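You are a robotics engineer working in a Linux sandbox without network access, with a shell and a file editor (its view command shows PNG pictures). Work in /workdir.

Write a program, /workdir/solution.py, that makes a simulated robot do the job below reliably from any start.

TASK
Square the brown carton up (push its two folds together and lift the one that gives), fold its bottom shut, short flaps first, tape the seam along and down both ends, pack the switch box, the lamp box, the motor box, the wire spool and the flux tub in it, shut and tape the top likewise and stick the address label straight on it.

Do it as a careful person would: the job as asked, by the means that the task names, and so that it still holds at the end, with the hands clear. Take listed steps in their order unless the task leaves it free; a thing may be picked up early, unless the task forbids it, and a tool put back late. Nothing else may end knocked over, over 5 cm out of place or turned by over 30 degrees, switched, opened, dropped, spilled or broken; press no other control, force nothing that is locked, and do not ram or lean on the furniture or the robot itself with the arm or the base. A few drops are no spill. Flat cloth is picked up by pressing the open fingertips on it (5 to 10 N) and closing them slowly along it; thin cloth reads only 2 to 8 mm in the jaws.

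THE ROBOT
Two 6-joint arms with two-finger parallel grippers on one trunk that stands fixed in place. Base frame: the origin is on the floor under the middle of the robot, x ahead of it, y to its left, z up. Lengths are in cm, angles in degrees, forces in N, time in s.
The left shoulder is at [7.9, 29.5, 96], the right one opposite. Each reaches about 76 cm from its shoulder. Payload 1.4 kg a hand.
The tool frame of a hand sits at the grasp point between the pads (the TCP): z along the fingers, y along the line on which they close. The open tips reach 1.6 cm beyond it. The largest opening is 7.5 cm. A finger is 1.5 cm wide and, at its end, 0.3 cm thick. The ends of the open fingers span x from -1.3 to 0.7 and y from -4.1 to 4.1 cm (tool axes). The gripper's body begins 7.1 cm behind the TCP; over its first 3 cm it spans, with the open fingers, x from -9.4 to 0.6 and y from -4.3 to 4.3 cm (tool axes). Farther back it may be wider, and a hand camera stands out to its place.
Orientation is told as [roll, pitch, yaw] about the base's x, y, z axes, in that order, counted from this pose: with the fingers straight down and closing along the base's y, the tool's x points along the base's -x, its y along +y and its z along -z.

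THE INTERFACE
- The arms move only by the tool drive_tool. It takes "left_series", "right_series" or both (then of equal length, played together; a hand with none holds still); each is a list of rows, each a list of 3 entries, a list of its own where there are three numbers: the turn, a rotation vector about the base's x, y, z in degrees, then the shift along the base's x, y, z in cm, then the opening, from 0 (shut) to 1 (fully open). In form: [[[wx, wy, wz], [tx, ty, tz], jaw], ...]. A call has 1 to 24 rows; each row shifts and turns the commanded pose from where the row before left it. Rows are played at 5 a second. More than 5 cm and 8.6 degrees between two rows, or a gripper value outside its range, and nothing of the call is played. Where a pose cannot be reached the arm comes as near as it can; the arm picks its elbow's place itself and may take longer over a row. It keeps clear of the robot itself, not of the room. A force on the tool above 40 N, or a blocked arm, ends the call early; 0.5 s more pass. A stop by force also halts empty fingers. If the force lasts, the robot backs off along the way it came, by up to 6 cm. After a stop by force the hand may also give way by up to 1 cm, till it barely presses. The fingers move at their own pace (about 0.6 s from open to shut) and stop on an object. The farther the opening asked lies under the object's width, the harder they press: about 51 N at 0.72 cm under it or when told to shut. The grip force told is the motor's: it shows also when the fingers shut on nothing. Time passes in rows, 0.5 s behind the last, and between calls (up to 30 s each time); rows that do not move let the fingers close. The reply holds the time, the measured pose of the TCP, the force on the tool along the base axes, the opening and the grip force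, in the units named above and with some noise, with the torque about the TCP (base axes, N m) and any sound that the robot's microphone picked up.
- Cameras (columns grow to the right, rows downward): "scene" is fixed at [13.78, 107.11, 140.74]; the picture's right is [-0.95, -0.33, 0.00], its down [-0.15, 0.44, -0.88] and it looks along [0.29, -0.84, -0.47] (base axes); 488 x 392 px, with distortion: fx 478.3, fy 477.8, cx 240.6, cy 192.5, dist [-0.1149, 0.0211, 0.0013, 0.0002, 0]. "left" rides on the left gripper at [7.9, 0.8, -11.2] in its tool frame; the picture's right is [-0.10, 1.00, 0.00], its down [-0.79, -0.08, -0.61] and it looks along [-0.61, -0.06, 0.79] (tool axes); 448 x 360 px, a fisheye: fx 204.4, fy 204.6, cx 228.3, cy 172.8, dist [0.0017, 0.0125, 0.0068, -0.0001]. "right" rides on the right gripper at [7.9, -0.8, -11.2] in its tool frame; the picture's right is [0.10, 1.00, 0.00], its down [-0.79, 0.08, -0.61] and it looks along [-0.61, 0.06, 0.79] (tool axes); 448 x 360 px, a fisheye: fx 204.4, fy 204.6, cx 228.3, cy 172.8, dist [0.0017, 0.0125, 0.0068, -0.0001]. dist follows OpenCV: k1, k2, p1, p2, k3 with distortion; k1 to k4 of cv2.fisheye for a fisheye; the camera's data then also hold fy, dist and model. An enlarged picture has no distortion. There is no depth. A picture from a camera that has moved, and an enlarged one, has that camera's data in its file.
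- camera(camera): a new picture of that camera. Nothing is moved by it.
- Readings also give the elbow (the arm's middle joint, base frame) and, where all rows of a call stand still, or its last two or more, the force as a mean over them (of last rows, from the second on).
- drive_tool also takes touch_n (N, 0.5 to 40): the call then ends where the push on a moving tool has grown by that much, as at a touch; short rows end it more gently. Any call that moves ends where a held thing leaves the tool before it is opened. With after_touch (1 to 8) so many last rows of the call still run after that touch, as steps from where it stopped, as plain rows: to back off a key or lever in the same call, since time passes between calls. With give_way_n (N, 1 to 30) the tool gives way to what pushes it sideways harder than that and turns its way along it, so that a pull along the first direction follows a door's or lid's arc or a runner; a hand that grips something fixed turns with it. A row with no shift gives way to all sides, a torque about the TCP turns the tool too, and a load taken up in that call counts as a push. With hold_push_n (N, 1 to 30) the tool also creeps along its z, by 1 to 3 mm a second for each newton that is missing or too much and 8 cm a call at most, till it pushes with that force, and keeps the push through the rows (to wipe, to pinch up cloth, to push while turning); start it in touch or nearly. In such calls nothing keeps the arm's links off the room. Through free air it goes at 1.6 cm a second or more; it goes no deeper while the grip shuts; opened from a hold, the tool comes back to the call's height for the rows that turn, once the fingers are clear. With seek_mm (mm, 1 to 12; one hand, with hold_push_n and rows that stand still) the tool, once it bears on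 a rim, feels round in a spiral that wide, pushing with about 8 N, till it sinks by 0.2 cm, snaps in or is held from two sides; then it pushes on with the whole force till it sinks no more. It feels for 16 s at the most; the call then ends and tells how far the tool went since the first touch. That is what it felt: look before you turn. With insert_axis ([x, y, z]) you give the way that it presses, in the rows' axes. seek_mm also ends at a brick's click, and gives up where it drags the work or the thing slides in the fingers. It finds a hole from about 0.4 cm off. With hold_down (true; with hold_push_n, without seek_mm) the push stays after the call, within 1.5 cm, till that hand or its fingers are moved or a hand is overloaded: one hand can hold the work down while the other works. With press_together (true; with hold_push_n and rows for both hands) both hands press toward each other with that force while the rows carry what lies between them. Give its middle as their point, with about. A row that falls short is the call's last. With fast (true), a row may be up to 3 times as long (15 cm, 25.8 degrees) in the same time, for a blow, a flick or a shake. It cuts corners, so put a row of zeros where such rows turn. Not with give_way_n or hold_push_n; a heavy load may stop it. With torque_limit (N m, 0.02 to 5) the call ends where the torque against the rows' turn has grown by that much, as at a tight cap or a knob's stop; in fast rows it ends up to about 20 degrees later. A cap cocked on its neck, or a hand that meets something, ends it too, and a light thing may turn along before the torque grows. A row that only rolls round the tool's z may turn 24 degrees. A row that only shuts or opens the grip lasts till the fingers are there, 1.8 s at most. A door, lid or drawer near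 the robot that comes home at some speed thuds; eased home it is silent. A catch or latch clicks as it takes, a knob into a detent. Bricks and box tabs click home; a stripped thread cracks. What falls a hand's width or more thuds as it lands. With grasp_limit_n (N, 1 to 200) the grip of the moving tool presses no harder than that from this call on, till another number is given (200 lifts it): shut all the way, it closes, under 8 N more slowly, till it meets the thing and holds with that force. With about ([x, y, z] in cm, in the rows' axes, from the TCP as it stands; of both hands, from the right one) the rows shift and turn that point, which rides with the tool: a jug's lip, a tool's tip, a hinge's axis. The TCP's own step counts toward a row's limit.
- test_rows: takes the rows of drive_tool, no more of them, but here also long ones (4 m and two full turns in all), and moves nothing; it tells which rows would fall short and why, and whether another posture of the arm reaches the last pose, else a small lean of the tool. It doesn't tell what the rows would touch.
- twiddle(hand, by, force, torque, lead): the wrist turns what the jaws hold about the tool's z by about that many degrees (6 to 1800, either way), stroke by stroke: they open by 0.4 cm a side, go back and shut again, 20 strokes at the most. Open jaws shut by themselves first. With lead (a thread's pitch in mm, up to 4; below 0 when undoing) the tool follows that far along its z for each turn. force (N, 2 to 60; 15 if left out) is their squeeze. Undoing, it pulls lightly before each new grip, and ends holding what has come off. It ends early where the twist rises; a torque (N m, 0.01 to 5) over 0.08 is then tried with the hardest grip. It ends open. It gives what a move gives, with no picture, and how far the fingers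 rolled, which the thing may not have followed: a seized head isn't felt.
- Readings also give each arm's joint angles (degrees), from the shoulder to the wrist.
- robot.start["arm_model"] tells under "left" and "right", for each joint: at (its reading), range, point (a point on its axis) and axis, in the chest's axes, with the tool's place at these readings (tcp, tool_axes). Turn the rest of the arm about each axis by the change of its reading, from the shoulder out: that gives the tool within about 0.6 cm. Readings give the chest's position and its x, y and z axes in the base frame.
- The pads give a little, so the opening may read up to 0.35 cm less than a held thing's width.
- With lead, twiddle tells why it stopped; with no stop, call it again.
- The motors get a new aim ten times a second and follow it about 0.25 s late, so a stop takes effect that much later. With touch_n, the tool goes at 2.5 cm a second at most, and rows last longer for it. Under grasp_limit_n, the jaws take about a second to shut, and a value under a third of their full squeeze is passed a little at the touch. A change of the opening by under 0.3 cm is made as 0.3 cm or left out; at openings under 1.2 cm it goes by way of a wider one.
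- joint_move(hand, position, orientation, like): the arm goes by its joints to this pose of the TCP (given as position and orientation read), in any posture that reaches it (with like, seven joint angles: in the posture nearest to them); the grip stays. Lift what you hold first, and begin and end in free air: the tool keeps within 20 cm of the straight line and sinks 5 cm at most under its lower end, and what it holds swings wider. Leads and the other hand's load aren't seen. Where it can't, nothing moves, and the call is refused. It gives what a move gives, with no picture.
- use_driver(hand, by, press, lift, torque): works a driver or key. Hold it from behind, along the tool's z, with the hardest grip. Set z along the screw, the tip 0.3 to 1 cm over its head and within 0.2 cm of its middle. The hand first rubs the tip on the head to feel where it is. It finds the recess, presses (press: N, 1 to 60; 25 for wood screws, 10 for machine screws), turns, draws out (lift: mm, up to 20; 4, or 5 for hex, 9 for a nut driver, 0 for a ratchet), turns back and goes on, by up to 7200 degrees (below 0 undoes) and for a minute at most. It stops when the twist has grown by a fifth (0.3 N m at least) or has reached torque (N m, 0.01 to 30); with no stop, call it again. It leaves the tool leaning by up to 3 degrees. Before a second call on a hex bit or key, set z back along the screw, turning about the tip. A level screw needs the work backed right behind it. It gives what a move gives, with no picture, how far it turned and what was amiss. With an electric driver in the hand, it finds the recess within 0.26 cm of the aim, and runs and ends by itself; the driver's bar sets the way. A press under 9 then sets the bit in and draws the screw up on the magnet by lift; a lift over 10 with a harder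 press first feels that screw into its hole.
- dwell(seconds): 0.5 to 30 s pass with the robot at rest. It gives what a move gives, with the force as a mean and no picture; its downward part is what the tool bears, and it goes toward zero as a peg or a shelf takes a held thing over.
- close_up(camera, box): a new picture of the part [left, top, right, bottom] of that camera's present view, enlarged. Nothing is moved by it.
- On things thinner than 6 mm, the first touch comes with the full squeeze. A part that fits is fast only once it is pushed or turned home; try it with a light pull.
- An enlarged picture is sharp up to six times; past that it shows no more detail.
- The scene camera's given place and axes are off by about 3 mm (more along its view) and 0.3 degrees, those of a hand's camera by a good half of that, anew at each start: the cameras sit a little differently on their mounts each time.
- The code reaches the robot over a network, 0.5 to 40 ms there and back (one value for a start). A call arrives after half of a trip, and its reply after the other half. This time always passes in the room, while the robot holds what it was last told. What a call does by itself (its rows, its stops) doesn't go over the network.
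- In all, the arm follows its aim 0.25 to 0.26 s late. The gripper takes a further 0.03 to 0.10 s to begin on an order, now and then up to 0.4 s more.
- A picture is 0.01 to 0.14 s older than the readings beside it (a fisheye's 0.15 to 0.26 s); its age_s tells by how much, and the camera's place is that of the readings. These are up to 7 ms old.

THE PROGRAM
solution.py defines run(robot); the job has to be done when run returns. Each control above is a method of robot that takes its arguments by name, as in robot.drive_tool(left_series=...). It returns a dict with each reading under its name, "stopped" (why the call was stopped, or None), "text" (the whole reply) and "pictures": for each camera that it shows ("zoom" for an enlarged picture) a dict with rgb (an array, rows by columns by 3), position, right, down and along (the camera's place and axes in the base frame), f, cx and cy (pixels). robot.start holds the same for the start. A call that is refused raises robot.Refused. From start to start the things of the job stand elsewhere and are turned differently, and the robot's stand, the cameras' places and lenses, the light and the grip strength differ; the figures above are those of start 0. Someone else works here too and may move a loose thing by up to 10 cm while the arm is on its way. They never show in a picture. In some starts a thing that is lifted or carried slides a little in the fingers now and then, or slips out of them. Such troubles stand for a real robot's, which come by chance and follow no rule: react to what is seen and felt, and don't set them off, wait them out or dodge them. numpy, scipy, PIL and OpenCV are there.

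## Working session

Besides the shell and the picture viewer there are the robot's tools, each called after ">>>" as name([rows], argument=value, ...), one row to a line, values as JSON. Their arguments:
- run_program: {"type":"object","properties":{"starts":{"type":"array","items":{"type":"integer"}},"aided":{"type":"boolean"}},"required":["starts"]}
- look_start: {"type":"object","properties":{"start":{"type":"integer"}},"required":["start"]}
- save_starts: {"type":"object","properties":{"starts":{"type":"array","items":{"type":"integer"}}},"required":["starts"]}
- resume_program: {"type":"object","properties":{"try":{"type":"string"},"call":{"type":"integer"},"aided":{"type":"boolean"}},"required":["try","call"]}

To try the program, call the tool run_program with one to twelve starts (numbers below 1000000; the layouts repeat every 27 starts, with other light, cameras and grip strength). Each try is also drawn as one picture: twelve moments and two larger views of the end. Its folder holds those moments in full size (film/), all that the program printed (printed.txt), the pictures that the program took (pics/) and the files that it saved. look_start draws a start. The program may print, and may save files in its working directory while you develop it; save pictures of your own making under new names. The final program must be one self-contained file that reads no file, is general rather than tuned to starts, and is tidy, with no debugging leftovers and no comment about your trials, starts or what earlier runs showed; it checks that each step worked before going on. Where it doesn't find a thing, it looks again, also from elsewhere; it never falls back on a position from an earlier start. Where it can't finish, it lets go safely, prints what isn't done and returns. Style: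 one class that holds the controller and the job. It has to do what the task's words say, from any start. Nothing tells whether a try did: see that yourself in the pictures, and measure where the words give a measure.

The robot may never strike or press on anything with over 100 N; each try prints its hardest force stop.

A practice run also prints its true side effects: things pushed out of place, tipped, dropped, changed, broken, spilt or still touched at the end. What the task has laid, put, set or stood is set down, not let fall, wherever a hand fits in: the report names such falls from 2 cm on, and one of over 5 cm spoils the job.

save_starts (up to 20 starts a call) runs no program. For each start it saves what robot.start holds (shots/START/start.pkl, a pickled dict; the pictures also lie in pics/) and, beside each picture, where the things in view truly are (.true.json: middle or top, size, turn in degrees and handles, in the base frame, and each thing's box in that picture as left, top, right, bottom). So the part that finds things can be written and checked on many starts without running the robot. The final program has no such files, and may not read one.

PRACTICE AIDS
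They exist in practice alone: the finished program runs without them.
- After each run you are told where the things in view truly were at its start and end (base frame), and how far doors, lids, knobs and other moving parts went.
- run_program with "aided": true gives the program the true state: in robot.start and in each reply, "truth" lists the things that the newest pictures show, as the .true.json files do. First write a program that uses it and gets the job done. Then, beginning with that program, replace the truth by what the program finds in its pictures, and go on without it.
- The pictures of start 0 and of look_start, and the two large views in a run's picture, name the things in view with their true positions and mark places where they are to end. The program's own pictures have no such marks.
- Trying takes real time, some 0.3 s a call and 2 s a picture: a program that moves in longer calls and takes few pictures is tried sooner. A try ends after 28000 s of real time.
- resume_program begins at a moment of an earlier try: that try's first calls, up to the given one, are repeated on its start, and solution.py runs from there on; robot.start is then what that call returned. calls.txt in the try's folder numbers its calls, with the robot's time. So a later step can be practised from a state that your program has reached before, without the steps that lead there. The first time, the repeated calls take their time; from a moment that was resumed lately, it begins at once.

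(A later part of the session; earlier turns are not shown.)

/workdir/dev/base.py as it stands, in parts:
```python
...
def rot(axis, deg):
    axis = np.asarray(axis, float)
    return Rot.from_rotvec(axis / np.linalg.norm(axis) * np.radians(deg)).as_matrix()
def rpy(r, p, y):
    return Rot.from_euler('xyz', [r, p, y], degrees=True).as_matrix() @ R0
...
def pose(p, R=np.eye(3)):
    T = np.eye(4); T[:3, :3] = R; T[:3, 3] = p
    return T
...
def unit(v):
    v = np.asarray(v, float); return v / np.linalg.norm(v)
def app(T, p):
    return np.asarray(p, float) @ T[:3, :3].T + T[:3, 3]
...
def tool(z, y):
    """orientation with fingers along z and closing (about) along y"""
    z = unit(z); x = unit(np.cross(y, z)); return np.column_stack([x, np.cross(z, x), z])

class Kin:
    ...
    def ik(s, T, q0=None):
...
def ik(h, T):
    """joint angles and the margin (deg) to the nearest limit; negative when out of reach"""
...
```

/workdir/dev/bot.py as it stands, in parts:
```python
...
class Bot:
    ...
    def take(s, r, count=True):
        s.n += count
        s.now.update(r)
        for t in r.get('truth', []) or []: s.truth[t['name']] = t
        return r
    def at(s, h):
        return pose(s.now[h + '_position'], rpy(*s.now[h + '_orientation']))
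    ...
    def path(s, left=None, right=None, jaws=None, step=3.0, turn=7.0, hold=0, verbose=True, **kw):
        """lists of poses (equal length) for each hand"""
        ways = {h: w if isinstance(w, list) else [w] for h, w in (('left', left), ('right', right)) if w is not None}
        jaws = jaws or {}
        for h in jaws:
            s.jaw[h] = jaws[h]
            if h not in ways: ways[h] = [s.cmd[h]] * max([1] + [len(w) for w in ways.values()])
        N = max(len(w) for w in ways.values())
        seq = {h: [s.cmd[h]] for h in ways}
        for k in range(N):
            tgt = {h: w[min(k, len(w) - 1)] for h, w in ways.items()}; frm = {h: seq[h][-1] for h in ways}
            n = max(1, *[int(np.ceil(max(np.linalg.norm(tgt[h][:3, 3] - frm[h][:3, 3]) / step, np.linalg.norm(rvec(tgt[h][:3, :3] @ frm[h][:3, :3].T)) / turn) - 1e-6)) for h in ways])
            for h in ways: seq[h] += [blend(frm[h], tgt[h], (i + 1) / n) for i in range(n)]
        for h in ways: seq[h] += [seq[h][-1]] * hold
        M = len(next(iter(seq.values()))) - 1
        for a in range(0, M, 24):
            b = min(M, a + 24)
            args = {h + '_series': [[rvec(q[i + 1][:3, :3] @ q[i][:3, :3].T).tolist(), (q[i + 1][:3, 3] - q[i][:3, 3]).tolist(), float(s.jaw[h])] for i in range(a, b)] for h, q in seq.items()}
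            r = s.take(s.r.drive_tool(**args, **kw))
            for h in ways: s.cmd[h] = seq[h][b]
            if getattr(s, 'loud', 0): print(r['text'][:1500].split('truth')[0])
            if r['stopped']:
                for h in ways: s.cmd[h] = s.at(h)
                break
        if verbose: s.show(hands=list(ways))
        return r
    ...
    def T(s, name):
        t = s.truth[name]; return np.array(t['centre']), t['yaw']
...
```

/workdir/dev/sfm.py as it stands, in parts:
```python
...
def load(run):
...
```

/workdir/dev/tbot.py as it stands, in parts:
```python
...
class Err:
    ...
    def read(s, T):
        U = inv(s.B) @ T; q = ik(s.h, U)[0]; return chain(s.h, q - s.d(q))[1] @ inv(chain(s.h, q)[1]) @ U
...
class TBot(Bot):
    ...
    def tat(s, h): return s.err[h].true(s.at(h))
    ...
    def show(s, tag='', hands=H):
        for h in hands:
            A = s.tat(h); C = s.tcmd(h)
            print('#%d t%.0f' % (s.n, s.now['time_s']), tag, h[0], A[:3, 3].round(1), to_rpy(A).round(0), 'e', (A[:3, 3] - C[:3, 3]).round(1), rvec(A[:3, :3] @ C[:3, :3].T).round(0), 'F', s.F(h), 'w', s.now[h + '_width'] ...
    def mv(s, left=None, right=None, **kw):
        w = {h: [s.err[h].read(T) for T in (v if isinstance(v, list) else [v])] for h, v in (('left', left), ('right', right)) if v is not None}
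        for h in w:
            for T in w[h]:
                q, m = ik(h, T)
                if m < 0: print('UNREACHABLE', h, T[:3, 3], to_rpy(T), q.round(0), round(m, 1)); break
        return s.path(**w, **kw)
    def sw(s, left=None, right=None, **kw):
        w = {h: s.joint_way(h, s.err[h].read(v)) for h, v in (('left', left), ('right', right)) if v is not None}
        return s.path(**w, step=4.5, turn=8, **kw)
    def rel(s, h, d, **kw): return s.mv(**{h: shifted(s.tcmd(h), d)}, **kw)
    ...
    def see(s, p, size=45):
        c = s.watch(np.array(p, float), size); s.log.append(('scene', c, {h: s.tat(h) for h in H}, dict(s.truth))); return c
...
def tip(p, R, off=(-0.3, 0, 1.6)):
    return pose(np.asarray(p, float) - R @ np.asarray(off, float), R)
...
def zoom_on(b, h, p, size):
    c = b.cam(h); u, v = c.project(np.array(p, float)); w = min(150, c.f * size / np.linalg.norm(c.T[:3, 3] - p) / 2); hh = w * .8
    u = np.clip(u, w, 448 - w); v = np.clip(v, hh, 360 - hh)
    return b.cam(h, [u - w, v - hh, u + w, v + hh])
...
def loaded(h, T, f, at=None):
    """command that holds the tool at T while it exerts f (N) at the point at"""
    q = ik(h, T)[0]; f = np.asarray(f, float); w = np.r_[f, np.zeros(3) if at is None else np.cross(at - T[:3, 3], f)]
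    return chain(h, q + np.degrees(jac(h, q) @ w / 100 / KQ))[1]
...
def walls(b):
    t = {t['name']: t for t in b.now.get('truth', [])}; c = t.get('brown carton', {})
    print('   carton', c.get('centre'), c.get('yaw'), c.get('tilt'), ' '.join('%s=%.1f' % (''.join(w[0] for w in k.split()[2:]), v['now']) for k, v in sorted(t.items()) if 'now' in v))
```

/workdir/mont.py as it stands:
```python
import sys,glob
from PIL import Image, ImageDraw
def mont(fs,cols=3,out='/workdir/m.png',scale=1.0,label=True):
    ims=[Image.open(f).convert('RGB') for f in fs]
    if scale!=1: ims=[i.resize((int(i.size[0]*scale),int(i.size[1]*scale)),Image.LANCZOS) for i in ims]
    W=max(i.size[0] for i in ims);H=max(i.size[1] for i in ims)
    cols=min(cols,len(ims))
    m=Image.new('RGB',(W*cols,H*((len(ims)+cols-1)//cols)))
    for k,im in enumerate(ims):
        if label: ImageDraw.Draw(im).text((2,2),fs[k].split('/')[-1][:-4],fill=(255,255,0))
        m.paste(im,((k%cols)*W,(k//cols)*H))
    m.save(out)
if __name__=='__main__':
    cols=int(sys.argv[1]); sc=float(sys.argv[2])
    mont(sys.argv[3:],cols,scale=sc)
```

```bash
cd /workdir; python3 - <<'E'
s=open('dev/bot.py').read()
s=s.replace("""            if r['stopped']:
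""","""            short = [l for l in r['text'].split('\\n') if 'out of reach' in l]
            if short:
                print('   SHORT', short); k = a + int(short[0].split('row ')[1].split()[0].strip(',;:'))
                for h in ways: s.cmd[h] = s.at(h) if any(l.startswith(h) for l in short) else seq[h][k]
                break
            if r['stopped']:
""")
open('dev/bot.py','w').write(s)
E
cat > solution.py <<'E'
import sys; sys.path.insert(0,'/workdir/dev')
from tbot import *
def run(robot):
    b=TBot(robot,1); walls(b)
    p,yaw=b.T('brown carton'); x=p[0]; y=p[1]; K=pose([x,y,74],rot(Z,yaw)); k=lambda *a: app(K,a)
    o=(-.15,0,1.85); RL=rpy(-25,-20,-20)
    RR=tool([1,0.3,-1],[1,0,1])
    if ik('right',tip(k(13,-14,0),RR,o))[1]<ik('right',tip(k(13,-14,0),RR@rot(Z,180),o))[1]: RR=RR@rot(Z,180)
    b.sw(left=tip(k(7,-1,6),RL,o),right=tip(k(13,-14.3,5),RR,o),jaws={'left':0,'right':0},verbose=False)
    b.mv(left=loaded('left',tip(k(7,-1,1),RL,o),-Z*10),right=tip(k(13,-14.3,-.8),RR,o),step=.7,hold=1)
    b.mv(right=tip(k(13,-11.8,-.5),RR,o),step=.5,hold=1); zoom_on(b,'right',k(13,-13,0),10); walls(b)
    for a in ((-11.5,.6),(-11,1.5),(-10.5,3),(-9,4.5),(-7,5.5),(-5,6.5)):
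        b.mv(right=tip(k(13,*a),RR,o),step=.4,hold=1); walls(b)
    b.see([48,8,76],50)
    b.mv(right=tip(k(13,-14,6),RR,o),step=1,hold=1); walls(b); b.take(robot.dwell(seconds=5)); walls(b)
    b.rel('left',[0,3,10],verbose=False); b.see([48,8,76],50); walls(b)
E
```

```text
(no output)
```

>>> run_program(starts=[1], aided=true)

```text
start 1: the program ran to its end; ended at 31 s after 17 calls; force stops 0; side effects: none; picture: runs/021_start1/film.png
truly, at the start (base frame, cm): brown carton middle [52.3, 15.6, 74.2], turned -91.0 degrees; switch box middle [48.6, 40.3, 75.6], turned -82.0 degrees; brown carton inside top [47.3, 15.6, 81.8], turned -91.0 degrees; lamp box middle [56.7, 44.7, 75.7], turned 7.0 degrees; motor box middle [56.8, 37.1, 76.1], turned 2.0 degrees; wire spool middle [40.8, 43.7, 75.8], turned 95.0 degrees; flux tub middle [41.6, 35.7, 76.3], turned -85.0 degrees; address label middle [60.3, -36.1, 81.5], turned -87.0 degrees; brown carton back bottom flap middle [42.8, 0.7, 75.1], turned to 0.0 degrees (shut 90.0, open 0.0); brown carton front bottom flap middle [42.9, 15.7, 74.2], turned to 0.0 degrees (shut 90.0, open 0.0); brown carton left bottom flap middle [43.3, 18.7, 74.8], turned to 0.0 degrees (shut 90.0, open 0.0); brown carton back wall middle [52.1, 0.6, 75.1], turned to 178.0 degrees (shut 90.0, open 0.0); brown carton left wall middle [52.3, 18.6, 74.8], turned to 2.0 degrees (shut 90.0, open 0.0); order tray middle [49.1, 40.3, 74.6], turned -85.0 degrees; blue tape gun middle [51.7, -18.1, 76.9], turned 11.0 degrees; brown carton back top flap middle [61.5, 0.5, 75.1], turned to 0.0 degrees (shut 90.0, open 0.0)
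truly, at the end (base frame, cm): brown carton middle [53.2, 15.8, 74.2], turned -81.0 degrees; switch box middle [48.6, 40.3, 75.6], turned -82.0 degrees; brown carton inside top [48.3, 15.0, 81.8], turned -81.0 degrees; lamp box middle [56.7, 44.7, 75.7], turned 7.0 degrees; motor box middle [56.8, 37.1, 76.1], turned 2.0 degrees; wire spool middle [40.8, 43.7, 75.8], turned 95.0 degrees; flux tub middle [41.6, 35.7, 76.3], turned -85.0 degrees; brown carton left bottom flap middle [43.9, 17.4, 74.8], turned to 0.0 degrees (shut 90.0, open 0.0); brown carton front bottom flap middle [43.9, 14.4, 74.2], turned to 0.1 degrees (shut 90.0, open 0.0); brown carton left wall middle [52.8, 18.8, 74.8], turned to 2.0 degrees (shut 90.0, open 0.0); brown carton back bottom flap middle [46.2, -0.5, 75.1], turned to -0.3 degrees (shut 90.0, open 0.0); brown carton right bottom flap middle [47.1, -3.4, 74.4], turned to -0.0 degrees (shut 90.0, open 0.0); brown carton left top flap middle [61.6, 20.1, 74.9], turned to -0.5 degrees (shut 90.0, open 0.0); brown carton back wall middle [55.5, 1.0, 75.1], turned to 178.0 degrees (shut 90.0, open 0.0); brown carton front top flap middle [62.5, 17.2, 74.2], turned to 0.9 degrees (shut 90.0, open 0.0); brown carton back top flap middle [64.8, 2.4, 75.1], turned to -0.4 degrees (shut 90.0, open 0.0)
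truly, parts that move: brown carton back bottom flap turns from 90 (shut) to 0 (open) degrees: 0 at the start, -15.6 to 0 on the way, -0.3 at the end; brown carton front bottom flap turns from 90 (shut) to 0 (open) degrees: 0 at the start, 0 to 0.1 on the way, 0.1 at the end; brown carton left bottom flap turns from 90 (shut) to 0 (open) degrees: 0 at the start, 0 to 0 on the way, 0 at the end; brown carton back wall turns from 90 (shut) to 0 (open) degrees: 178 at the start, 178 to 178 on the way, 178 at the end; brown carton left wall turns from 90 (shut) to 0 (open) degrees: 2 at the start, 2 to 2 on the way, 2 at the end; brown carton back top flap turns from 90 (shut) to 0 (open) degrees: 0 at the start, -0.4 to 0 on the way, -0.4 at the end; brown carton front top flap turns from 90 (shut) to 0 (open) degrees: 0 at the start, 0 to 0.9 on the way, 0.9 at the end; brown carton left top flap turns from 90 (shut) to 0 (open) degrees: 0 at the start, -0.5 to 0 on the way, -0.5 at the end
   carton [52.3, 15.6, 74.2] -91.0 0 bbf=0.0 btf=0.0 bw=178.0 fbf=0.0 lbf=0.0 lw=2.0
#3 t10  l [49.3 10.6 76.4] [-25. -16. -20.] e [ 1.  -0.9  3.7] [-4. -2.  0.] F [-5.8  2.7 12. ] w 0.0 
#3 t10  r [36.6  2.3 75.2] [-47.  -8.  98.] e [ 0.1 -0.1  0.8] [-0. -1. -1.] F [-3.6 -5.5  5.3] w 0.0 
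#4 t11  r [38.2  2.9 75.2] [-46.  -8. 100.] e [-0.8  0.6  0.5] [-0.  0.  1.] F [-7.1 -4.2  6.2] w 0.0 
   carton [52.3, 15.6, 74.2] -91.0 0 bbf=0.0 bw=178.0 fbf=0.1 ftf=0.0 lbf=0.0 lw=2.0 rbf=-0.0 rw=2.0
#7 t13  r [38.3  2.9 75.3] [-45.  -8. 100.] e [-1.   0.6 -0.5] [-0.  1.  1.] F [-1.4  3.4 -3.3] w 0.0 
   carton [52.3, 15.6, 74.2] -91.0 0 bbf=0.0 bw=178.0 fbf=0.1 ftf=0.0 lbf=0.0 lw=2.0 rbf=-0.0 rw=2.0
#8 t14  r [38.5  2.1 75.4] [-43.  -8.  99.] e [-1.3 -0.1 -1.3] [-1.  2.  1.] F [-2.1  0.4 -1.7] w 0.0 
   carton [52.4, 15.5, 74.2] -90.0 0 bbf=-0.4 bw=178.0 fbf=0.1 ftf=0.0 lbf=0.0 lw=2.0 rbf=-0.0 rw=2.0
#9 t16  r [39.   1.8 76.3] [-42.  -7.  99.] e [-1.4 -0.5 -1.9] [-2.  3.  1.] F [-1.8  0.1 -3.6] w 0.0 
   carton [52.6, 15.5, 74.2] -89.0 0 bbf=-6.7 bw=178.0 fbf=0.1 ftf=0.0 lbf=0.0 lw=2.0 rbf=-0.0 rw=2.0
#10 t18  r [40.   1.2 77. ] [-40.  -6.  99.] e [-1.8 -1.1 -2.8] [-3.  5.  1.] F [-1.7 -0.5 -3.4] w 0.0 
   carton [53.0, 15.3, 74.2] -87.0 0 bbf=-11.0 bw=178.0 fbf=0.1 ftf=0.0 lbf=0.0 lw=2.0 rbf=-0.0 rw=2.0
#11 t20  r [41.5  0.5 77.5] [-39.  -5.  98.] e [-2.4 -1.7 -3.3] [-4.  6.  0.] F [-3.  -2.5 -4.4] w 0.0 
   carton [53.6, 15.2, 74.2] -84.0 0 bbf=-13.8 bw=178.0 fbf=0.1 ftf=0.4 lbf=0.0 lw=2.0 rbf=-0.0 rw=2.0
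#12 t22  r [42.9  0.1 77.9] [-37.  -4.  98.] e [-3.  -2.1 -3.8] [-6.  8.  0.] F [-4.9 -3.4 -4.2] w 0.0 
   carton [54.2, 15.3, 74.3] -81.0 1 bbf=-15.6 bw=178.0 fbf=0.1 ftf=0.9 lbf=0.0 lw=2.0 rbf=-0.0 rw=2.0
#14 t24  r [36.9  2.3 81. ] [-45.  -8.  99.] e [ 0.  -0.1 -0.3] [-0.  1.  0.] F [ 0.9  0.6 -0.7] w 0.0 
   carton [54.2, 15.3, 74.2] -81.0 0 bbf=-0.3 bw=178.0 fbf=0.1 ftf=0.9 lbf=0.0 lw=2.0 rbf=-0.0 rw=2.0
   carton [54.2, 15.3, 74.2] -81.0 0 bbf=-0.3 bw=178.0 fbf=0.1 ftf=0.9 lbf=0.0 lw=2.0 rbf=-0.0 rw=2.0
   carton [53.2, 15.8, 74.2] -81.0 0 bbf=-0.3 bw=178.0 fbf=0.1 ftf=0.9 lbf=0.0 ltf=-0.5 lw=2.0 rbf=-0.0
```

```bash
cd /workdir; python3 mont.py 3 1 $(ls runs/021_start1/pics/*zoom.png | tail -3)
```

```text
(no output)
```

View /workdir/m.png

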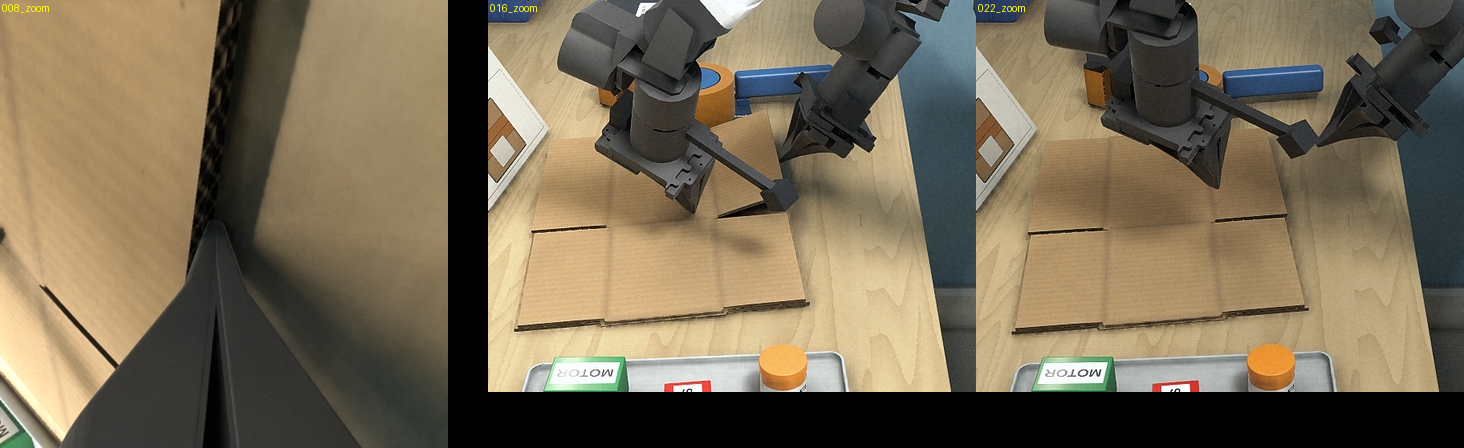

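```bash
cd /workdir; cat runs/008_start1/solution.py; cut -c1-200 runs/008_start1/printed.txt | head -50; cat runs/009_start1/solution.py | head -30; python3 - <<'E'
import pickle
for r in ('008','009','010'):
    try: L=pickle.load(open(f'runs/{r}_start1/log.pkl','rb'))
    except Exception as e:
        import sys; sys.path.insert(0,'dev')
        try: L=pickle.load(open(f'runs/{r}_start1/log.pkl','rb'))
        except Exception as e: print(e); continue
    for l in L: print(r,[(k[13:],v['now']) for k,v in l[3].items() if 'wall' in k])
E
```

```text
import sys; sys.path.insert(0,'/workdir/dev')
from tbot import *
def run(robot):
    b=TBot(robot); v=variant()
    if v==0:
        b.sw(right=pose([25,-45,100],rpy(0,0,-20)))
        p=np.array([38,45,100.]); d=unit(p-b.see(p).T[:3,3])
        zt=unit(-Z-d*(d@-Z))
        for jaw in (1,0):
            for y in (d,np.cross(d,zt),-np.cross(d,zt))[:2+(jaw==0)]:
                R=tool(zt,y if abs(y@d)<.5 else -d)
                if ik('left',pose(p,R))[1]<0: print('skip'); continue
                b.sw(left=pose(p,R),jaws={'left':jaw},hold=3); b.see(app(b.tat('left'),[-1,0,-9]),34)
        b.cam('left')
    else:
        x=50
        RL=rpy(-25,-10,0); RR=rpy(35,-15,10)
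        b.sw(left=tip([x,28.5,85],RL),right=tip([48,-12,86],RR),jaws={'left':0,'right':0})
        b.mv(left=tip([x,27.5,76],RL),right=tip([48,-12,76],RR))
        b.mv(left=tip([x,27.5,73],RL),touch_n=4,step=.4); b.mv(right=tip([48,-12,73],RR),touch_n=4,step=.4)
        b.see([50,8,76],50)
        b.mv(left=tip([x,26.3,74.1],RL),right=tip([48,-10.2,74.2],RR),step=.5); b.carton()
        for th in (8,15,25,40,60,90,120)[:7]:
            t=np.radians(th); RL=rpy(-25-max(0,th-60)*.6,-10,0); RR=rpy(35+th*.1,-15-th*.15,10)
            b.mv(left=tip([x,26.3,74.1],RL),right=tip([48+min(th,40)/20,5.1-14.7*np.cos(t)-.3*np.sin(t),74.2+14.2*np.sin(t)],RR),step=.7); b.carton()
            if th in (15,60,120): b.see([50,8,80],50)
        b.rel('right',[0,-6,6],step=1); b.carton(); b.rel('right',[0,-12,0]);b.carton()
        b.take(robot.dwell(seconds=5)); b.see([50,8,80],50);b.carton()
    b.save()
variant 0
#1 t5  r [ 25.2 -44.9  99.8] [  0.  -0. -20.] e [ 0.1  0.1 -0.2] [-0. -0. -0.] F [-0.2  1.6 -0.9] w 7.49 
#3 t7  l [ 38.   44.9 100. ] [28. -0. -1.] e [ 0.  -0.1  0. ] [-0. -0. -0.] F [-0.9  0.2 -0.1] w 7.49 
#6 t14  l [38.1 45.2 99.9] [ -0.  28. -91.] e [ 0.1  0.2 -0.1] [-0.  0.  0.] F [ 1.  -0.1  0.6] w 7.49 
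#9 t20  l [ 38.   44.9 100.1] [29.  0. -1.] e [ 0.  -0.1  0. ] [ 0.  0. -0.] F [-1.3 -0.5 -0.1] w 0.0 
#12 t26  l [37.9 45.1 99.9] [ -0.  29. -91.] e [-0.1  0.1 -0.1] [0. 0. 0.] F [0.  0.3 0.2] w 0.0 
#15 t36  l [ 37.9  45.  100. ] [  0. -28.  89.] e [-0.1 -0.  -0. ] [-0.  0. -0.] F [-0.8 -0.5 -0.2] w 0.0 
import sys; sys.path.insert(0,'/workdir/dev')
from tbot import *
def run(robot):
    b=TBot(robot); v=variant()
    if v==0:
        b.sw(right=pose([25,-45,100],rpy(0,0,-20)))
        p=np.array([38,45,100.]); d=unit(p-b.see(p).T[:3,3])
        zt=unit(-Z-d*(d@-Z))
        for jaw in (1,0):
            for y in (d,np.cross(d,zt),-np.cross(d,zt))[:2+(jaw==0)]:
                R=tool(zt,y if abs(y@d)<.5 else -d)
                if ik('left',pose(p,R))[1]<0: print('skip'); continue
                b.sw(left=pose(p,R),jaws={'left':jaw},hold=3); b.see(app(b.tat('left'),[-1,0,-9]),34)
        b.cam('left')
    else:
        x=50
        RL=rpy(-25,-10,0); RR=rpy(35,-15,10)
        b.sw(left=tip([x,28.5,85],RL),right=tip([48,-12,86],RR),jaws={'left':0,'right':0})
        b.mv(left=tip([x,27.5,76],RL),right=tip([48,-12,76],RR))
        b.mv(left=tip([x,27.5,73],RL),touch_n=4,step=.4); b.mv(right=tip([48,-12,73],RR),touch_n=4,step=.4)
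        b.see([50,8,76],50)
        b.mv(left=tip([x,26.3,74.1],RL),right=tip([48,-10.2,74.2],RR),step=.5); b.carton()
        for th in (8,15,25,40,60,90,120)[:7]:
            t=np.radians(th); RL=rpy(-25-max(0,th-60)*.6,-10,0); RR=rpy(35+th*.1,-15-th*.15,10)
            b.mv(left=tip([x,26.3,74.1],RL),right=tip([48+min(th,40)/20,5.1-14.7*np.cos(t)-.3*np.sin(t),74.2+14.2*np.sin(t)],RR),step=.7); b.carton()
            if th in (15,60,120): b.see([50,8,80],50)
        b.rel('right',[0,-6,6],step=1); b.carton(); b.rel('right',[0,-12,0]);b.carton()
        b.take(robot.dwell(seconds=5)); b.see([50,8,80],50);b.carton()
    b.save()
008 [('back wall', 178.0), ('left wall', 2.0)]
008 [('back wall', 178.0), ('left wall', 2.0)]
008 [('back wall', 178.0), ('left wall', 2.0)]
008 [('back wall', 178.0), ('left wall', 2.0)]
008 [('back wall', 178.0), ('left wall', 2.0)]
008 [('back wall', 178.0), ('left wall', 2.0)]
008 [('back wall', 178.0), ('left wall', 2.0)]
009 [('back wall', 178.0), ('left wall', 2.0)]
009 [('back wall', 178.0), ('left wall', 2.0)]
009 [('back wall', 178.0), ('left wall', 2.0)]
009 [('back wall', 178.0), ('left wall', 2.0)]
009 [('back wall', 178.0), ('left wall', 2.0)]
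010 [('back wall', 178.0), ('left wall', 2.0)]
010 [('back wall', 178.0), ('left wall', 2.0), ('right wall', 2.0)]
010 [('back wall', 178.0), ('left wall', 2.0), ('right wall', 2.0)]
010 [('back wall', 177.9), ('left wall', 2.1), ('right wall', 2.1)]
010 [('back wall', 177.8), ('left wall', 2.1), ('right wall', 2.1)]
010 [('back wall', 178.0), ('left wall', 2.0), ('right wall', 2.0)]
```

```bash
cd /workdir; cat > solution.py <<'E'
import sys; sys.path.insert(0,'/workdir/dev')
from tbot import *
def run(robot):
    b=TBot(robot,1); b.see([42,8,76],50); walls(b)
    p,yaw=b.T('brown carton'); x=p[0]-1.5; y=p[1]
    RL=rpy(-38,0,2); RR=rpy(22,0,2); w=1.8
    o=(-.15,0,1.85); oR=(-.15,w/2+.15,1.85)
    b.mv(left=tip([x,y+11.5,80],RL,o),right=tip([x+1,y-26.6,80],RR,oR),jaws={'right':w/7.5},verbose=False)
    b.mv(left=tip([x,y+11.5,73.1],RL,o),right=tip([x+1,y-26.6,73.6],RR,oR),step=.7,hold=2)
    b.mv(left=tip([x,y+10.2,73.1],RL,o),right=tip([x+1,y-24.6,73.6],RR,oR),step=.5,hold=2)
    PL=app(b.tat('left'),o); PR=app(b.tat('right'),oR); print(PL,PR)
    def push(F,th):
        t=np.radians(th); C=PR+[0,15*(1-np.cos(t)),15*np.sin(t)]; u=unit(PL+Z*.3-C)
        b.mv(left=loaded('left',tip(PL,RL,o),-u*F-Z*(3+.1*F),PL),right=loaded('right',tip(C,RR,oR),u*F-Z*2*(th==0),C),step=.5,hold=1,verbose=False); b.show('%d %d'%(F,th),['right']); walls(b)
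        return np.linalg.norm(b.F('right'))>F*.3-2 and not b.now['stopped']
    for F,th in ((4,0),(10,0),(15,0),(15,4),(22,6),(28,8),(32,8),(35,10),(35,14),(35,20)):
        if not push(F,th): break
        if (F,th) in ((10,0),(28,8)): zoom_on(b,'right',app(b.tat('right'),oR),5)
    zoom_on(b,'right',app(b.tat('right'),oR),5);zoom_on(b,'left',app(b.tat('left'),o),5);b.see([42,8,76],50)
E
```

```text
(no output)
```

>>> resume_program(try="010_start1", call=4, aided=true)

```text
start 1: the program ran to its end; ended at 23 s after 15 calls; force stops 0; side effects: parcel flux is still touched; picture: runs/022_start1/film.png
truly, at the start (base frame, cm): brown carton middle [52.3, 15.6, 74.2], turned -91.0 degrees; switch box middle [48.6, 40.3, 75.6], turned -82.0 degrees; brown carton inside top [47.3, 15.6, 81.8], turned -91.0 degrees; lamp box middle [56.7, 44.7, 75.7], turned 7.0 degrees; motor box middle [56.8, 37.1, 76.1], turned 2.0 degrees; wire spool middle [40.8, 43.7, 75.8], turned 95.0 degrees; flux tub middle [41.6, 35.7, 76.3], turned -85.0 degrees; address label middle [60.3, -36.1, 81.5], turned -87.0 degrees; brown carton back bottom flap middle [42.8, 0.7, 75.1], turned to 0.0 degrees (shut 90.0, open 0.0); brown carton front bottom flap middle [42.9, 15.7, 74.2], turned to 0.0 degrees (shut 90.0, open 0.0); brown carton left bottom flap middle [43.3, 18.7, 74.8], turned to 0.0 degrees (shut 90.0, open 0.0); brown carton back wall middle [52.1, 0.6, 75.1], turned to 178.0 degrees (shut 90.0, open 0.0); brown carton left wall middle [52.3, 18.6, 74.8], turned to 2.0 degrees (shut 90.0, open 0.0); order tray middle [49.1, 40.3, 74.6], turned -85.0 degrees; blue tape gun middle [51.7, -18.1, 76.9], turned 11.0 degrees; brown carton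 back top flap middle [61.5, 0.5, 75.1], turned to 0.0 degrees (shut 90.0, open 0.0)
truly, at the end (base frame, cm): brown carton middle [43.7, 19.0, 74.2], turned -89.0 degrees; switch box middle [48.6, 40.3, 75.6], turned -82.0 degrees; brown carton inside top [38.8, 18.9, 81.8], turned -89.0 degrees; lamp box middle [56.7, 44.7, 75.7], turned 7.0 degrees; motor box middle [56.8, 37.1, 76.1], turned 2.0 degrees; wire spool middle [40.8, 43.7, 75.8], turned 95.0 degrees; flux tub middle [41.2, 32.5, 76.8], turned -55.0 degrees; address label middle [60.3, -36.1, 81.5], turned -87.0 degrees; brown carton left wall middle [43.7, 22.0, 74.8], turned to 2.0 degrees (shut 90.0, open 0.0); brown carton right wall middle [44.1, 1.0, 74.4], turned to 2.0 degrees (shut 90.0, open 0.0); brown carton left bottom flap middle [34.7, 21.8, 74.8], turned to 0.0 degrees (shut 90.0, open 0.0); brown carton back wall middle [44.1, 4.0, 75.1], turned to 178.0 degrees (shut 90.0, open 0.0); brown carton front bottom flap middle [34.4, 18.8, 74.2], turned to 0.1 degrees (shut 90.0, open 0.0); brown carton right bottom flap middle [35.1, 0.8, 74.4], turned to 0.0 degrees (shut 90.0, open 0.0); brown carton back bottom flap middle [34.7, 3.8, 75.1], turned to 0.0 degrees (shut 90.0, open 0.0); brown carton left top flap middle [52.7, 22.2, 74.8], turned to 0.0 degrees (shut 90.0, open 0.0)
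truly, parts that move: brown carton back bottom flap turns from 90 (shut) to 0 (open) degrees: 0 at the start, 0 to 0 on the way, 0 at the end; brown carton front bottom flap turns from 90 (shut) to 0 (open) degrees: 0 at the start, 0 to 0.1 on the way, 0.1 at the end; brown carton left bottom flap turns from 90 (shut) to 0 (open) degrees: 0 at the start, 0 to 0 on the way, 0 at the end; brown carton back wall turns from 90 (shut) to 0 (open) degrees: 178 at the start, 178 to 178 on the way, 178 at the end; brown carton left wall turns from 90 (shut) to 0 (open) degrees: 2 at the start, 2 to 2 on the way, 2 at the end; brown carton back top flap turns from 90 (shut) to 0 (open) degrees: 0 at the start, 0 to 0 on the way, 0 at the end; brown carton left top flap turns from 90 (shut) to 0 (open) degrees: 0 at the start, 0 to 0 on the way, 0 at the end; brown carton front top flap turns from 90 (shut) to 0 (open) degrees: 0 at the start, 0 to 0 on the way, 0 at the end
   carton [43.7, 17.3, 74.2] -88.0 0 bbf=0.0 btf=0.0 bw=178.0 fbf=0.1 ftf=0.0 lbf=0.0 ltf=0.0 lw=2.0
#4 t14  l [42.2 29.6 75.9] [-39.  -0.   2.] e [ 0.2 -0.3  1.3] [-1. -0.  0.] F [-1.4 -0.9  5. ] w 0.0 
#4 t14  r [ 43.3 -10.7  76.4] [22. -0.  2.] e [0.2 0.2 1.4] [ 0. -0. -0.] F [-1.6  0.7  5. ] w 1.78 
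#5 t16  l [42.2 28.7 75.8] [-39.   0.   3.] e [0.2 0.1 1.2] [-1.  0.  1.] F [1.9 2.2 4.6] w 0.0 
#5 t16  r [43.2 -9.4 76.1] [22.  0.  2.] e [ 0.1 -0.4  1.2] [-0.  0. -0.] F [-8.9 -3.1  5.2] w 1.78 
[42.42 27.57 74.35] [43.29 -7.72 74.77]
#6 t18 4 0 r [43.1 -8.1 76.5] [24. -0.  2.] e [ 0.  -0.3  0.3] [-0.  0. -1.] F [-6.1 -3.   1.3] w 1.78 
   carton [43.7, 18.2, 74.2] -89.0 0 bbf=0.0 bw=178.0 fbf=0.1 lbf=0.0 ltf=0.0 lw=2.0
#7 t20 10 0 r [43.2 -4.9 77.7] [31. -1.  4.] e [0.1 0.1 0.4] [0. 0. 0.] F [ 0.7 -1.  -0.3] w 1.78 
   carton [43.7, 19.0, 74.2] -89.0 0 bbf=0.0 btf=0.0 bw=178.0 fbf=0.1 ftf=0.0 lbf=0.0 ltf=0.0 lw=2.0
#10 t22 15 0 r [43.  -2.7 78.7] [36. -2.  5.] e [0.  0.1 0.2] [ 0.  0. -0.] F [-0.3 -0.4 -0.2] w 1.78 
   carton [43.7, 19.0, 74.2] -89.0 0 bbf=0.0 bw=178.0 fbf=0.1 lbf=0.0 ltf=0.0 lw=2.0 rbf=0.0 rw=2.0
```

```bash
cd /workdir; python3 mont.py 4 .8 $(ls runs/022_start1/pics/*zoom.png | tail -n +2 | head -4)
```

```text
(no output)
```

View /workdir/m.png

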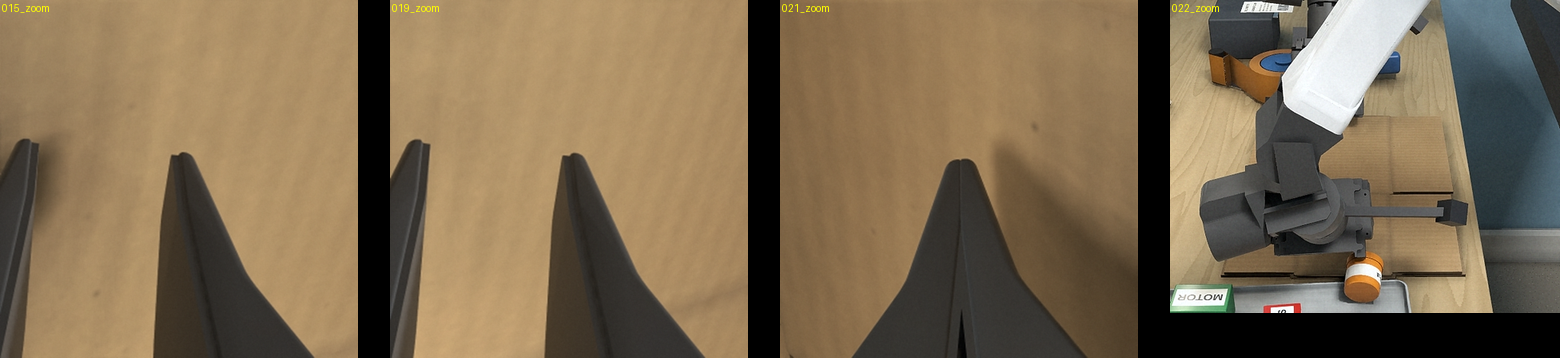

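```bash
cd /workdir; cat > solution.py <<'E'
import sys; sys.path.insert(0,'/workdir/dev')
from tbot import *
def run(robot):
    b=TBot(robot,1); o=(-.15,0,1.85); R=rpy(0,-10,0)
    b.mv(left=tip([49,29.8,81],R,o),right=tip([53,-9.3,83],R,o),verbose=False)
    b.mv(left=tip([49,29.8,74.2],R,o),right=tip([53,-9.3,76],R,o),verbose=False,step=1)
    b.mv(left=tip([49,43,74.2],R,o),right=tip([53,-21,76],R,o),verbose=False,step=1)
    b.mv(left=tip([46,36,84],R,o),right=tip([48,-14,84],R,o),verbose=False)
    b.see([42,8,76],70); walls(b)
    p,yaw=b.T('brown carton'); x=p[0]-.5; y=p[1]
    RL=rpy(-45,0,2); RR=rpy(45,0,2); w=.85
    o=(-.15,0,1.85); oR=(-.15,w/2+.15,1.85)
    b.mv(left=tip([x,y+11.5,80],RL,o),right=tip([x+1,y-26.6,80],RR,oR),jaws={'right':w/7.5},verbose=False)
    b.mv(left=tip([x,y+11.5,73.1],RL,o),right=tip([x+1,y-26.6,73.6],RR,oR),step=.7,hold=2)
    b.mv(left=tip([x,y+10.2,73.1],RL,o),right=tip([x+1,y-24.6,73.6],RR,oR),step=.5,hold=2)
    PL=app(b.tat('left'),o); PR=app(b.tat('right'),oR); print(PL,PR)
    def push(F,th):
        t=np.radians(th); C=PR+[0,15*(1-np.cos(t)),15*np.sin(t)]; u=unit(PL+Z*.3-C)
        b.mv(left=loaded('left',tip(PL,RL,o),-u*F-Z*(3+.1*F),PL),right=loaded('right',tip(C,RR,oR),u*F-Z*2*(th==0),C),step=.5,hold=1,verbose=False); b.show('%d %d'%(F,th),['right']); walls(b)
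        return np.linalg.norm(b.F('right'))>F*.3-2 and not b.now['stopped']
    for F,th in ((4,0),(10,0),(15,0),(15,4),(22,6),(28,8),(32,8),(35,10),(35,14),(35,20)):
        if not push(F,th): break
        if (F,th) in ((10,0),(28,8)): zoom_on(b,'right',app(b.tat('right'),oR),5)
    zoom_on(b,'right',app(b.tat('right'),oR),5);zoom_on(b,'left',app(b.tat('left'),o),5);b.see([42,8,76],50)
E
```

```text
(no output)
```

>>> resume_program(try="010_start1", call=4, aided=true)

```text
start 1: the program ran to its end; ended at 38 s after 26 calls; force stops 0; side effects: parcel gun was pushed out of place; parcel goods was pushed out of place; parcel right is still touched; parcel left is still touched; picture: runs/023_start1/film.png
truly, at the start (base frame, cm): brown carton middle [52.3, 15.6, 74.2], turned -91.0 degrees; switch box middle [48.6, 40.3, 75.6], turned -82.0 degrees; brown carton inside top [47.3, 15.6, 81.8], turned -91.0 degrees; lamp box middle [56.7, 44.7, 75.7], turned 7.0 degrees; motor box middle [56.8, 37.1, 76.1], turned 2.0 degrees; wire spool middle [40.8, 43.7, 75.8], turned 95.0 degrees; flux tub middle [41.6, 35.7, 76.3], turned -85.0 degrees; address label middle [60.3, -36.1, 81.5], turned -87.0 degrees; brown carton back bottom flap middle [42.8, 0.7, 75.1], turned to 0.0 degrees (shut 90.0, open 0.0); brown carton front bottom flap middle [42.9, 15.7, 74.2], turned to 0.0 degrees (shut 90.0, open 0.0); brown carton left bottom flap middle [43.3, 18.7, 74.8], turned to 0.0 degrees (shut 90.0, open 0.0); brown carton back wall middle [52.1, 0.6, 75.1], turned to 178.0 degrees (shut 90.0, open 0.0); brown carton left wall middle [52.3, 18.6, 74.8], turned to 2.0 degrees (shut 90.0, open 0.0); order tray middle [49.1, 40.3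, 74.6], turned -85.0 degrees; blue tape gun middle [51.7, -18.1, 76.9], turned 11.0 degrees; brown carton back top flap middle [61.5, 0.5, 75.1], turned to 0.0 degrees (shut 90.0, open 0.0)
truly, at the end (base frame, cm): brown carton middle [42.5, 7.6, 76.7], turned -89.0 degrees; switch box middle [48.8, 49.2, 75.6], turned -85.0 degrees; brown carton inside top [37.6, 5.6, 84.1], turned -89.0 degrees; lamp box middle [57.1, 53.3, 75.7], turned 4.0 degrees; motor box middle [56.9, 45.7, 76.1], turned -1.0 degrees; wire spool middle [41.1, 52.9, 75.8], turned 92.0 degrees; flux tub middle [41.6, 44.9, 76.3], turned -88.0 degrees; address label middle [60.3, -36.1, 81.5], turned -87.0 degrees; brown carton right wall middle [42.7, 0.7, 81.1], turned to 132.0 degrees (shut 90.0, open 0.0); brown carton left wall middle [42.2, 21.4, 85.9], turned to 132.0 degrees (shut 90.0, open 0.0); brown carton right bottom flap middle [33.7, 0.5, 81.0], turned to 0.0 degrees (shut 90.0, open 0.0); brown carton left bottom flap middle [33.2, 21.2, 85.9], turned to 0.0 degrees (shut 90.0, open 0.0); brown carton right top flap middle [51.7, 0.9, 81.0], turned to 0.0 degrees (shut 90.0, open 0.0); brown carton back wall middle [42.4, 14.6, 90.3], turned to 48.0 degrees (shut 90.0, open 0.0); brown carton left top flap middle [51.2, 21.6, 85.9], turned to 0.0 degrees (shut 90.0, open 0.0); brown carton front bottom flap middle [33.1, 7.4, 76.7], turned to 0.1 degrees (shut 90.0, open 0.0)
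truly, parts that move: brown carton back bottom flap turns from 90 (shut) to 0 (open) degrees: 0 at the start, 0 to 0 on the way, -0 at the end; brown carton front bottom flap turns from 90 (shut) to 0 (open) degrees: 0 at the start, 0 to 0.1 on the way, 0.1 at the end; brown carton left bottom flap turns from 90 (shut) to 0 (open) degrees: 0 at the start, 0 to 0 on the way, 0 at the end; brown carton back wall turns from 90 (shut) to 0 (open) degrees: 178 at the start, 48 to 178 on the way, 48 at the end; brown carton left wall turns from 90 (shut) to 0 (open) degrees: 2 at the start, 2 to 132 on the way, 132 at the end; brown carton back top flap turns from 90 (shut) to 0 (open) degrees: 0 at the start, 0 to 0 on the way, 0 at the end; brown carton left top flap turns from 90 (shut) to 0 (open) degrees: 0 at the start, 0 to 0 on the way, 0 at the end; brown carton front top flap turns from 90 (shut) to 0 (open) degrees: 0 at the start, 0 to 0 on the way, 0 at the end
EACHABLE right [52.77 -9.77 84.83] [-2.19 -7.84  2.02] [23. 75. 14. 84. 95. 21.] -1.6
   SHORT ["right hand out of reach, approached as far as the arm can: row 6 (row 6: the arm can't take that pose from this posture; short by 0.5 cm and 1.0 degrees)"]
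   carton [43.7, 17.3, 74.2] -88.0 0 bbf=0.0 btf=0.0 bw=178.0 lbf=0.0 ltf=0.0 lw=2.0
#8 t24  l [43.  30.  75.1] [-46.   0.   2.] e [-0.  -0.1  0.7] [-1. -0.  0.] F [-3.3 -1.   1.8] w 0.0 
#8 t24  r [ 44.4 -10.8  75.6] [46. -0.  2.] e [0.3 0.2 1.1] [ 1.  0. -0.] F [-1.3  0.2  3.8] w 0.8 
#9 t25  l [43.2 29.4 75.1] [-45.  -0.   3.] e [0.2 0.6 0.7] [-0. -0.  1.] F [1.2 4.  1.7] w 0.0 
#9 t25  r [44.9 -9.8 75.6] [46.  0.  0.] e [ 0.8 -0.8  1.1] [ 1.  0. -2.] F [-1.9 -3.6  4.4] w 0.8 
[43.39 28.15 73.77] [45.06 -8.09 74.69]
#10 t27 4 0 r [44.9 -9.4 75.6] [46.  0.  2.] e [ 0.4 -0.5  0.1] [ 0.  0. -1.] F [-1.4 -1.8  1.6] w 0.8 
   carton [43.7, 17.5, 74.2] -88.0 0 bbf=0.0 btf=0.0 bw=178.0 fbf=0.1 ftf=0.0 lbf=0.0 ltf=0.0 lw=2.0
#11 t28 10 0 r [45.  -9.2 75.6] [46.  0.  2.] e [ 1.  -2.4 -0.8] [-4. -0. -2.] F [ 3.3 -7.2  0.9] w 0.77 
   carton [43.6, 17.5, 74.2] -88.0 0 bbf=0.0 btf=0.0 bw=178.0 fbf=0.1 ftf=0.0 lbf=0.0 ltf=0.0 lw=2.0
#14 t30 15 0 r [45.  -9.1 75.6] [47.  0.  2.] e [ 1.5 -3.8 -1.8] [-7. -1. -4.] F [ -6.2 -11.5   2.1] w 0.73 
   carton [43.6, 17.5, 74.2] -88.0 0 bw=178.0 fbf=0.1 ftf=0.0 lbf=0.0 ltf=0.0 lw=2.0 rbf=0.0 rtf=0.0 rw=2.0
#15 t32 15 4 r [45.  -9.  76.3] [47.  0.  2.] e [ 1.4 -4.1 -2.8] [-8. -1. -4.] F [  2.2 -12.2  -1.1] w 0.73 
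   carton [43.6, 17.5, 74.2] -88.0 0 bw=175.6 fbf=0.1 ftf=0.0 lbf=0.0 ltf=0.0 lw=4.4 rbf=0.0 rtf=0.0 rw=4.4
#16 t34 22 6 r [45.  -8.8 77.3] [47.  0.  2.] e [ 2.3 -5.9 -3.4] [-12.  -1.  -6.] F [  0.1 -18.3   0.7] w 0.7 
   carton [43.6, 17.5, 74.2] -88.0 0 bw=172.0 fbf=0.1 ftf=0.0 lbf=0.0 ltf=0.0 lw=8.0 rbf=0.0 rtf=0.0 rw=8.0
#17 t35 28 8 r [45.  -8.5 78.5] [49.  0.  3.] e [ 3.2 -7.2 -3.7] [-14.  -2.  -8.] F [  0.  -24.8   2.8] w 0.66 
   carton [43.6, 17.5, 74.2] -87.0 0 btf=0.0 bw=167.5 fbf=0.1 lbf=0.0 ltf=0.0 lw=12.5 rbf=0.0 rtf=0.0 rw=12.5
#20 t37 32 8 r [45.  -8.3 79.1] [50.  0.  3.] e [ 3.8 -8.  -3.7] [-15.  -3. -10.] F [  4.9 -27.4   3. ] w 0.66 
   carton [43.6, 17.5, 74.2] -87.0 0 bw=165.0 fbf=0.1 ftf=0.0 lbf=0.0 ltf=0.0 lw=15.0 rbf=0.0 rtf=0.0 rw=15.0
#21 t38 35 10 r [41.   0.9 85.5] [71.  1. 14.] e [0.4 0.4 1.8] [4. 1. 0.] F [-0.4  1.4  2.2] w 0.77 
   carton [42.5, 7.8, 76.3] -88.0 12 bbf=-0.0 bw=51.5 fbf=0.1 lbf=0.0 ltf=0.0 lw=128.5 rbf=0.0 rtf=0.0 rw=128.5
```

```bash
cd /workdir; python3 mont.py 4 .8 $(ls runs/023_start1/pics/*zoom.png | tail -n +2 | head -4)
```

```text
(no output)
```

View /workdir/m.png

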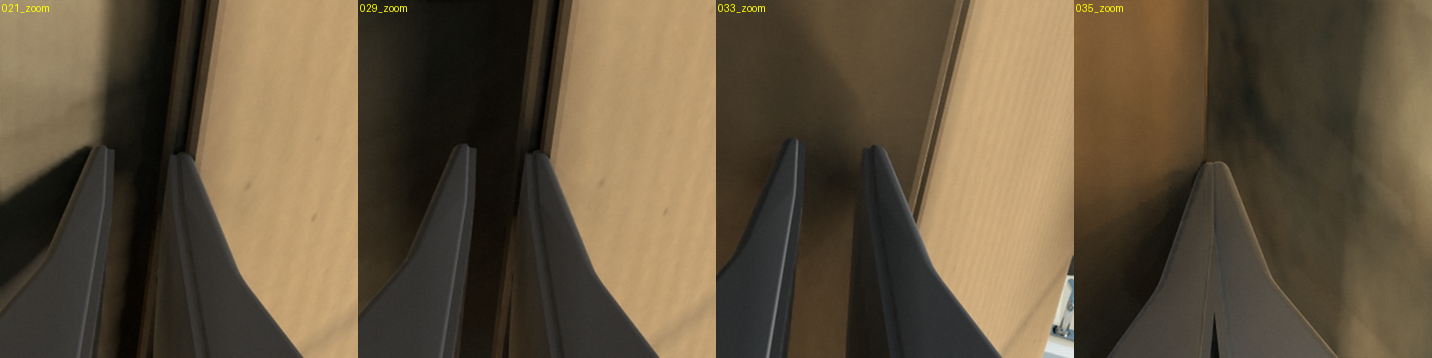

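```bash
cd /workdir; cat runs/023_start1/calls.txt | head -12 | tr '\n' ';'; cat > solution.py <<'E'
import sys; sys.path.insert(0,'/workdir/dev')
from tbot import *
def ang(b):
    t={t['name']:t for t in b.now['truth']}; w=[180-v['now'] if 'back' in k else v['now'] for k,v in t.items() if 'wall' in k]
    return '%.1f/%s'%(w[0] if w else -1,t.get('brown carton',{}).get('tilt'))
def run(robot):
    b=TBot(robot,1); b.see([42,8,76],50)
    for gL,wL,gR,wR in ((45,0,45,.85),(45,0,45,0),(45,0,45,.45),(45,0,22,1.8),(45,0,22,1.3),(45,0,22,0),(28,0,45,.85),(15,0,45,.85),(28,.5,45,.85),(28,0,30,1.2),(0,0,0,0)):
        p,yaw=b.T('brown carton'); K=pose([p[0],p[1],74],rot(Z,yaw)); k=lambda *a: app(K,a)
        RL=rpy(-gL,0,yaw+90); RR=rpy(gR,0,yaw+90); oL=(-.15,-wL/2-.15,1.85); oR=(-.15,wR/2+.15,1.85)
        b.mv(left=tip(k(-11.8,0,4),RL,oL),right=tip(k(26.8,0,4),RR,oR),jaws={'left':wL/7.5,'right':wR/7.5},verbose=False)
        b.mv(left=[tip(k(-11.8,0,-.7),RL,oL),tip(k(-9.8,0,-.7),RL,oL)],right=[tip(k(26.8,0,-.5),RR,oR),tip(k(24.6,0,-.5),RR,oR)],step=.5,hold=1,verbose=False)
        PL=app(b.tat('left'),oL); PR=app(b.tat('right'),oR); out=[]
        def push(F,th):
            t=np.radians(th); C=PR+[0,15*(1-np.cos(t)),15*np.sin(t)]; u=unit(PL+Z*.3-C)
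            b.mv(left=loaded('left',tip(PL,RL,oL),-u*F-Z*(3+.1*F),PL),right=loaded('right',tip(C,RR,oR),u*F-Z*2*(th==0),C),step=.8,hold=1,verbose=False); out.append(ang(b))
            return np.linalg.norm(b.F('right'))>F*.3-2 and not b.now['stopped']
        for F,th in ((8,0),(15,0),(15,5),(15,9),(20,9),(3,0)):
            if not push(F,th): break
        print((gL,wL,gR,wR),'z %.2f %.2f'%(PL[2],PR[2]),*out)
        b.mv(left=tip(PL+[0,2,1],RL,oL),right=tip(PR+[0,-2,1],RR,oR),verbose=False); b.see([42,8,76],60)
E
```

```text
1 3.4 s drive_tool;2 5.1 s drive_tool;3 8.4 s drive_tool;4 9.6 s drive_tool;5 11.3 s drive_tool;6 13.5 s drive_tool;7 16.9 s drive_tool;8 18.4 s drive_tool;9 18.4 s camera;10 18.5 s close_up;11 20.5 s drive_tool;12 23.5 s drive_tool;
```

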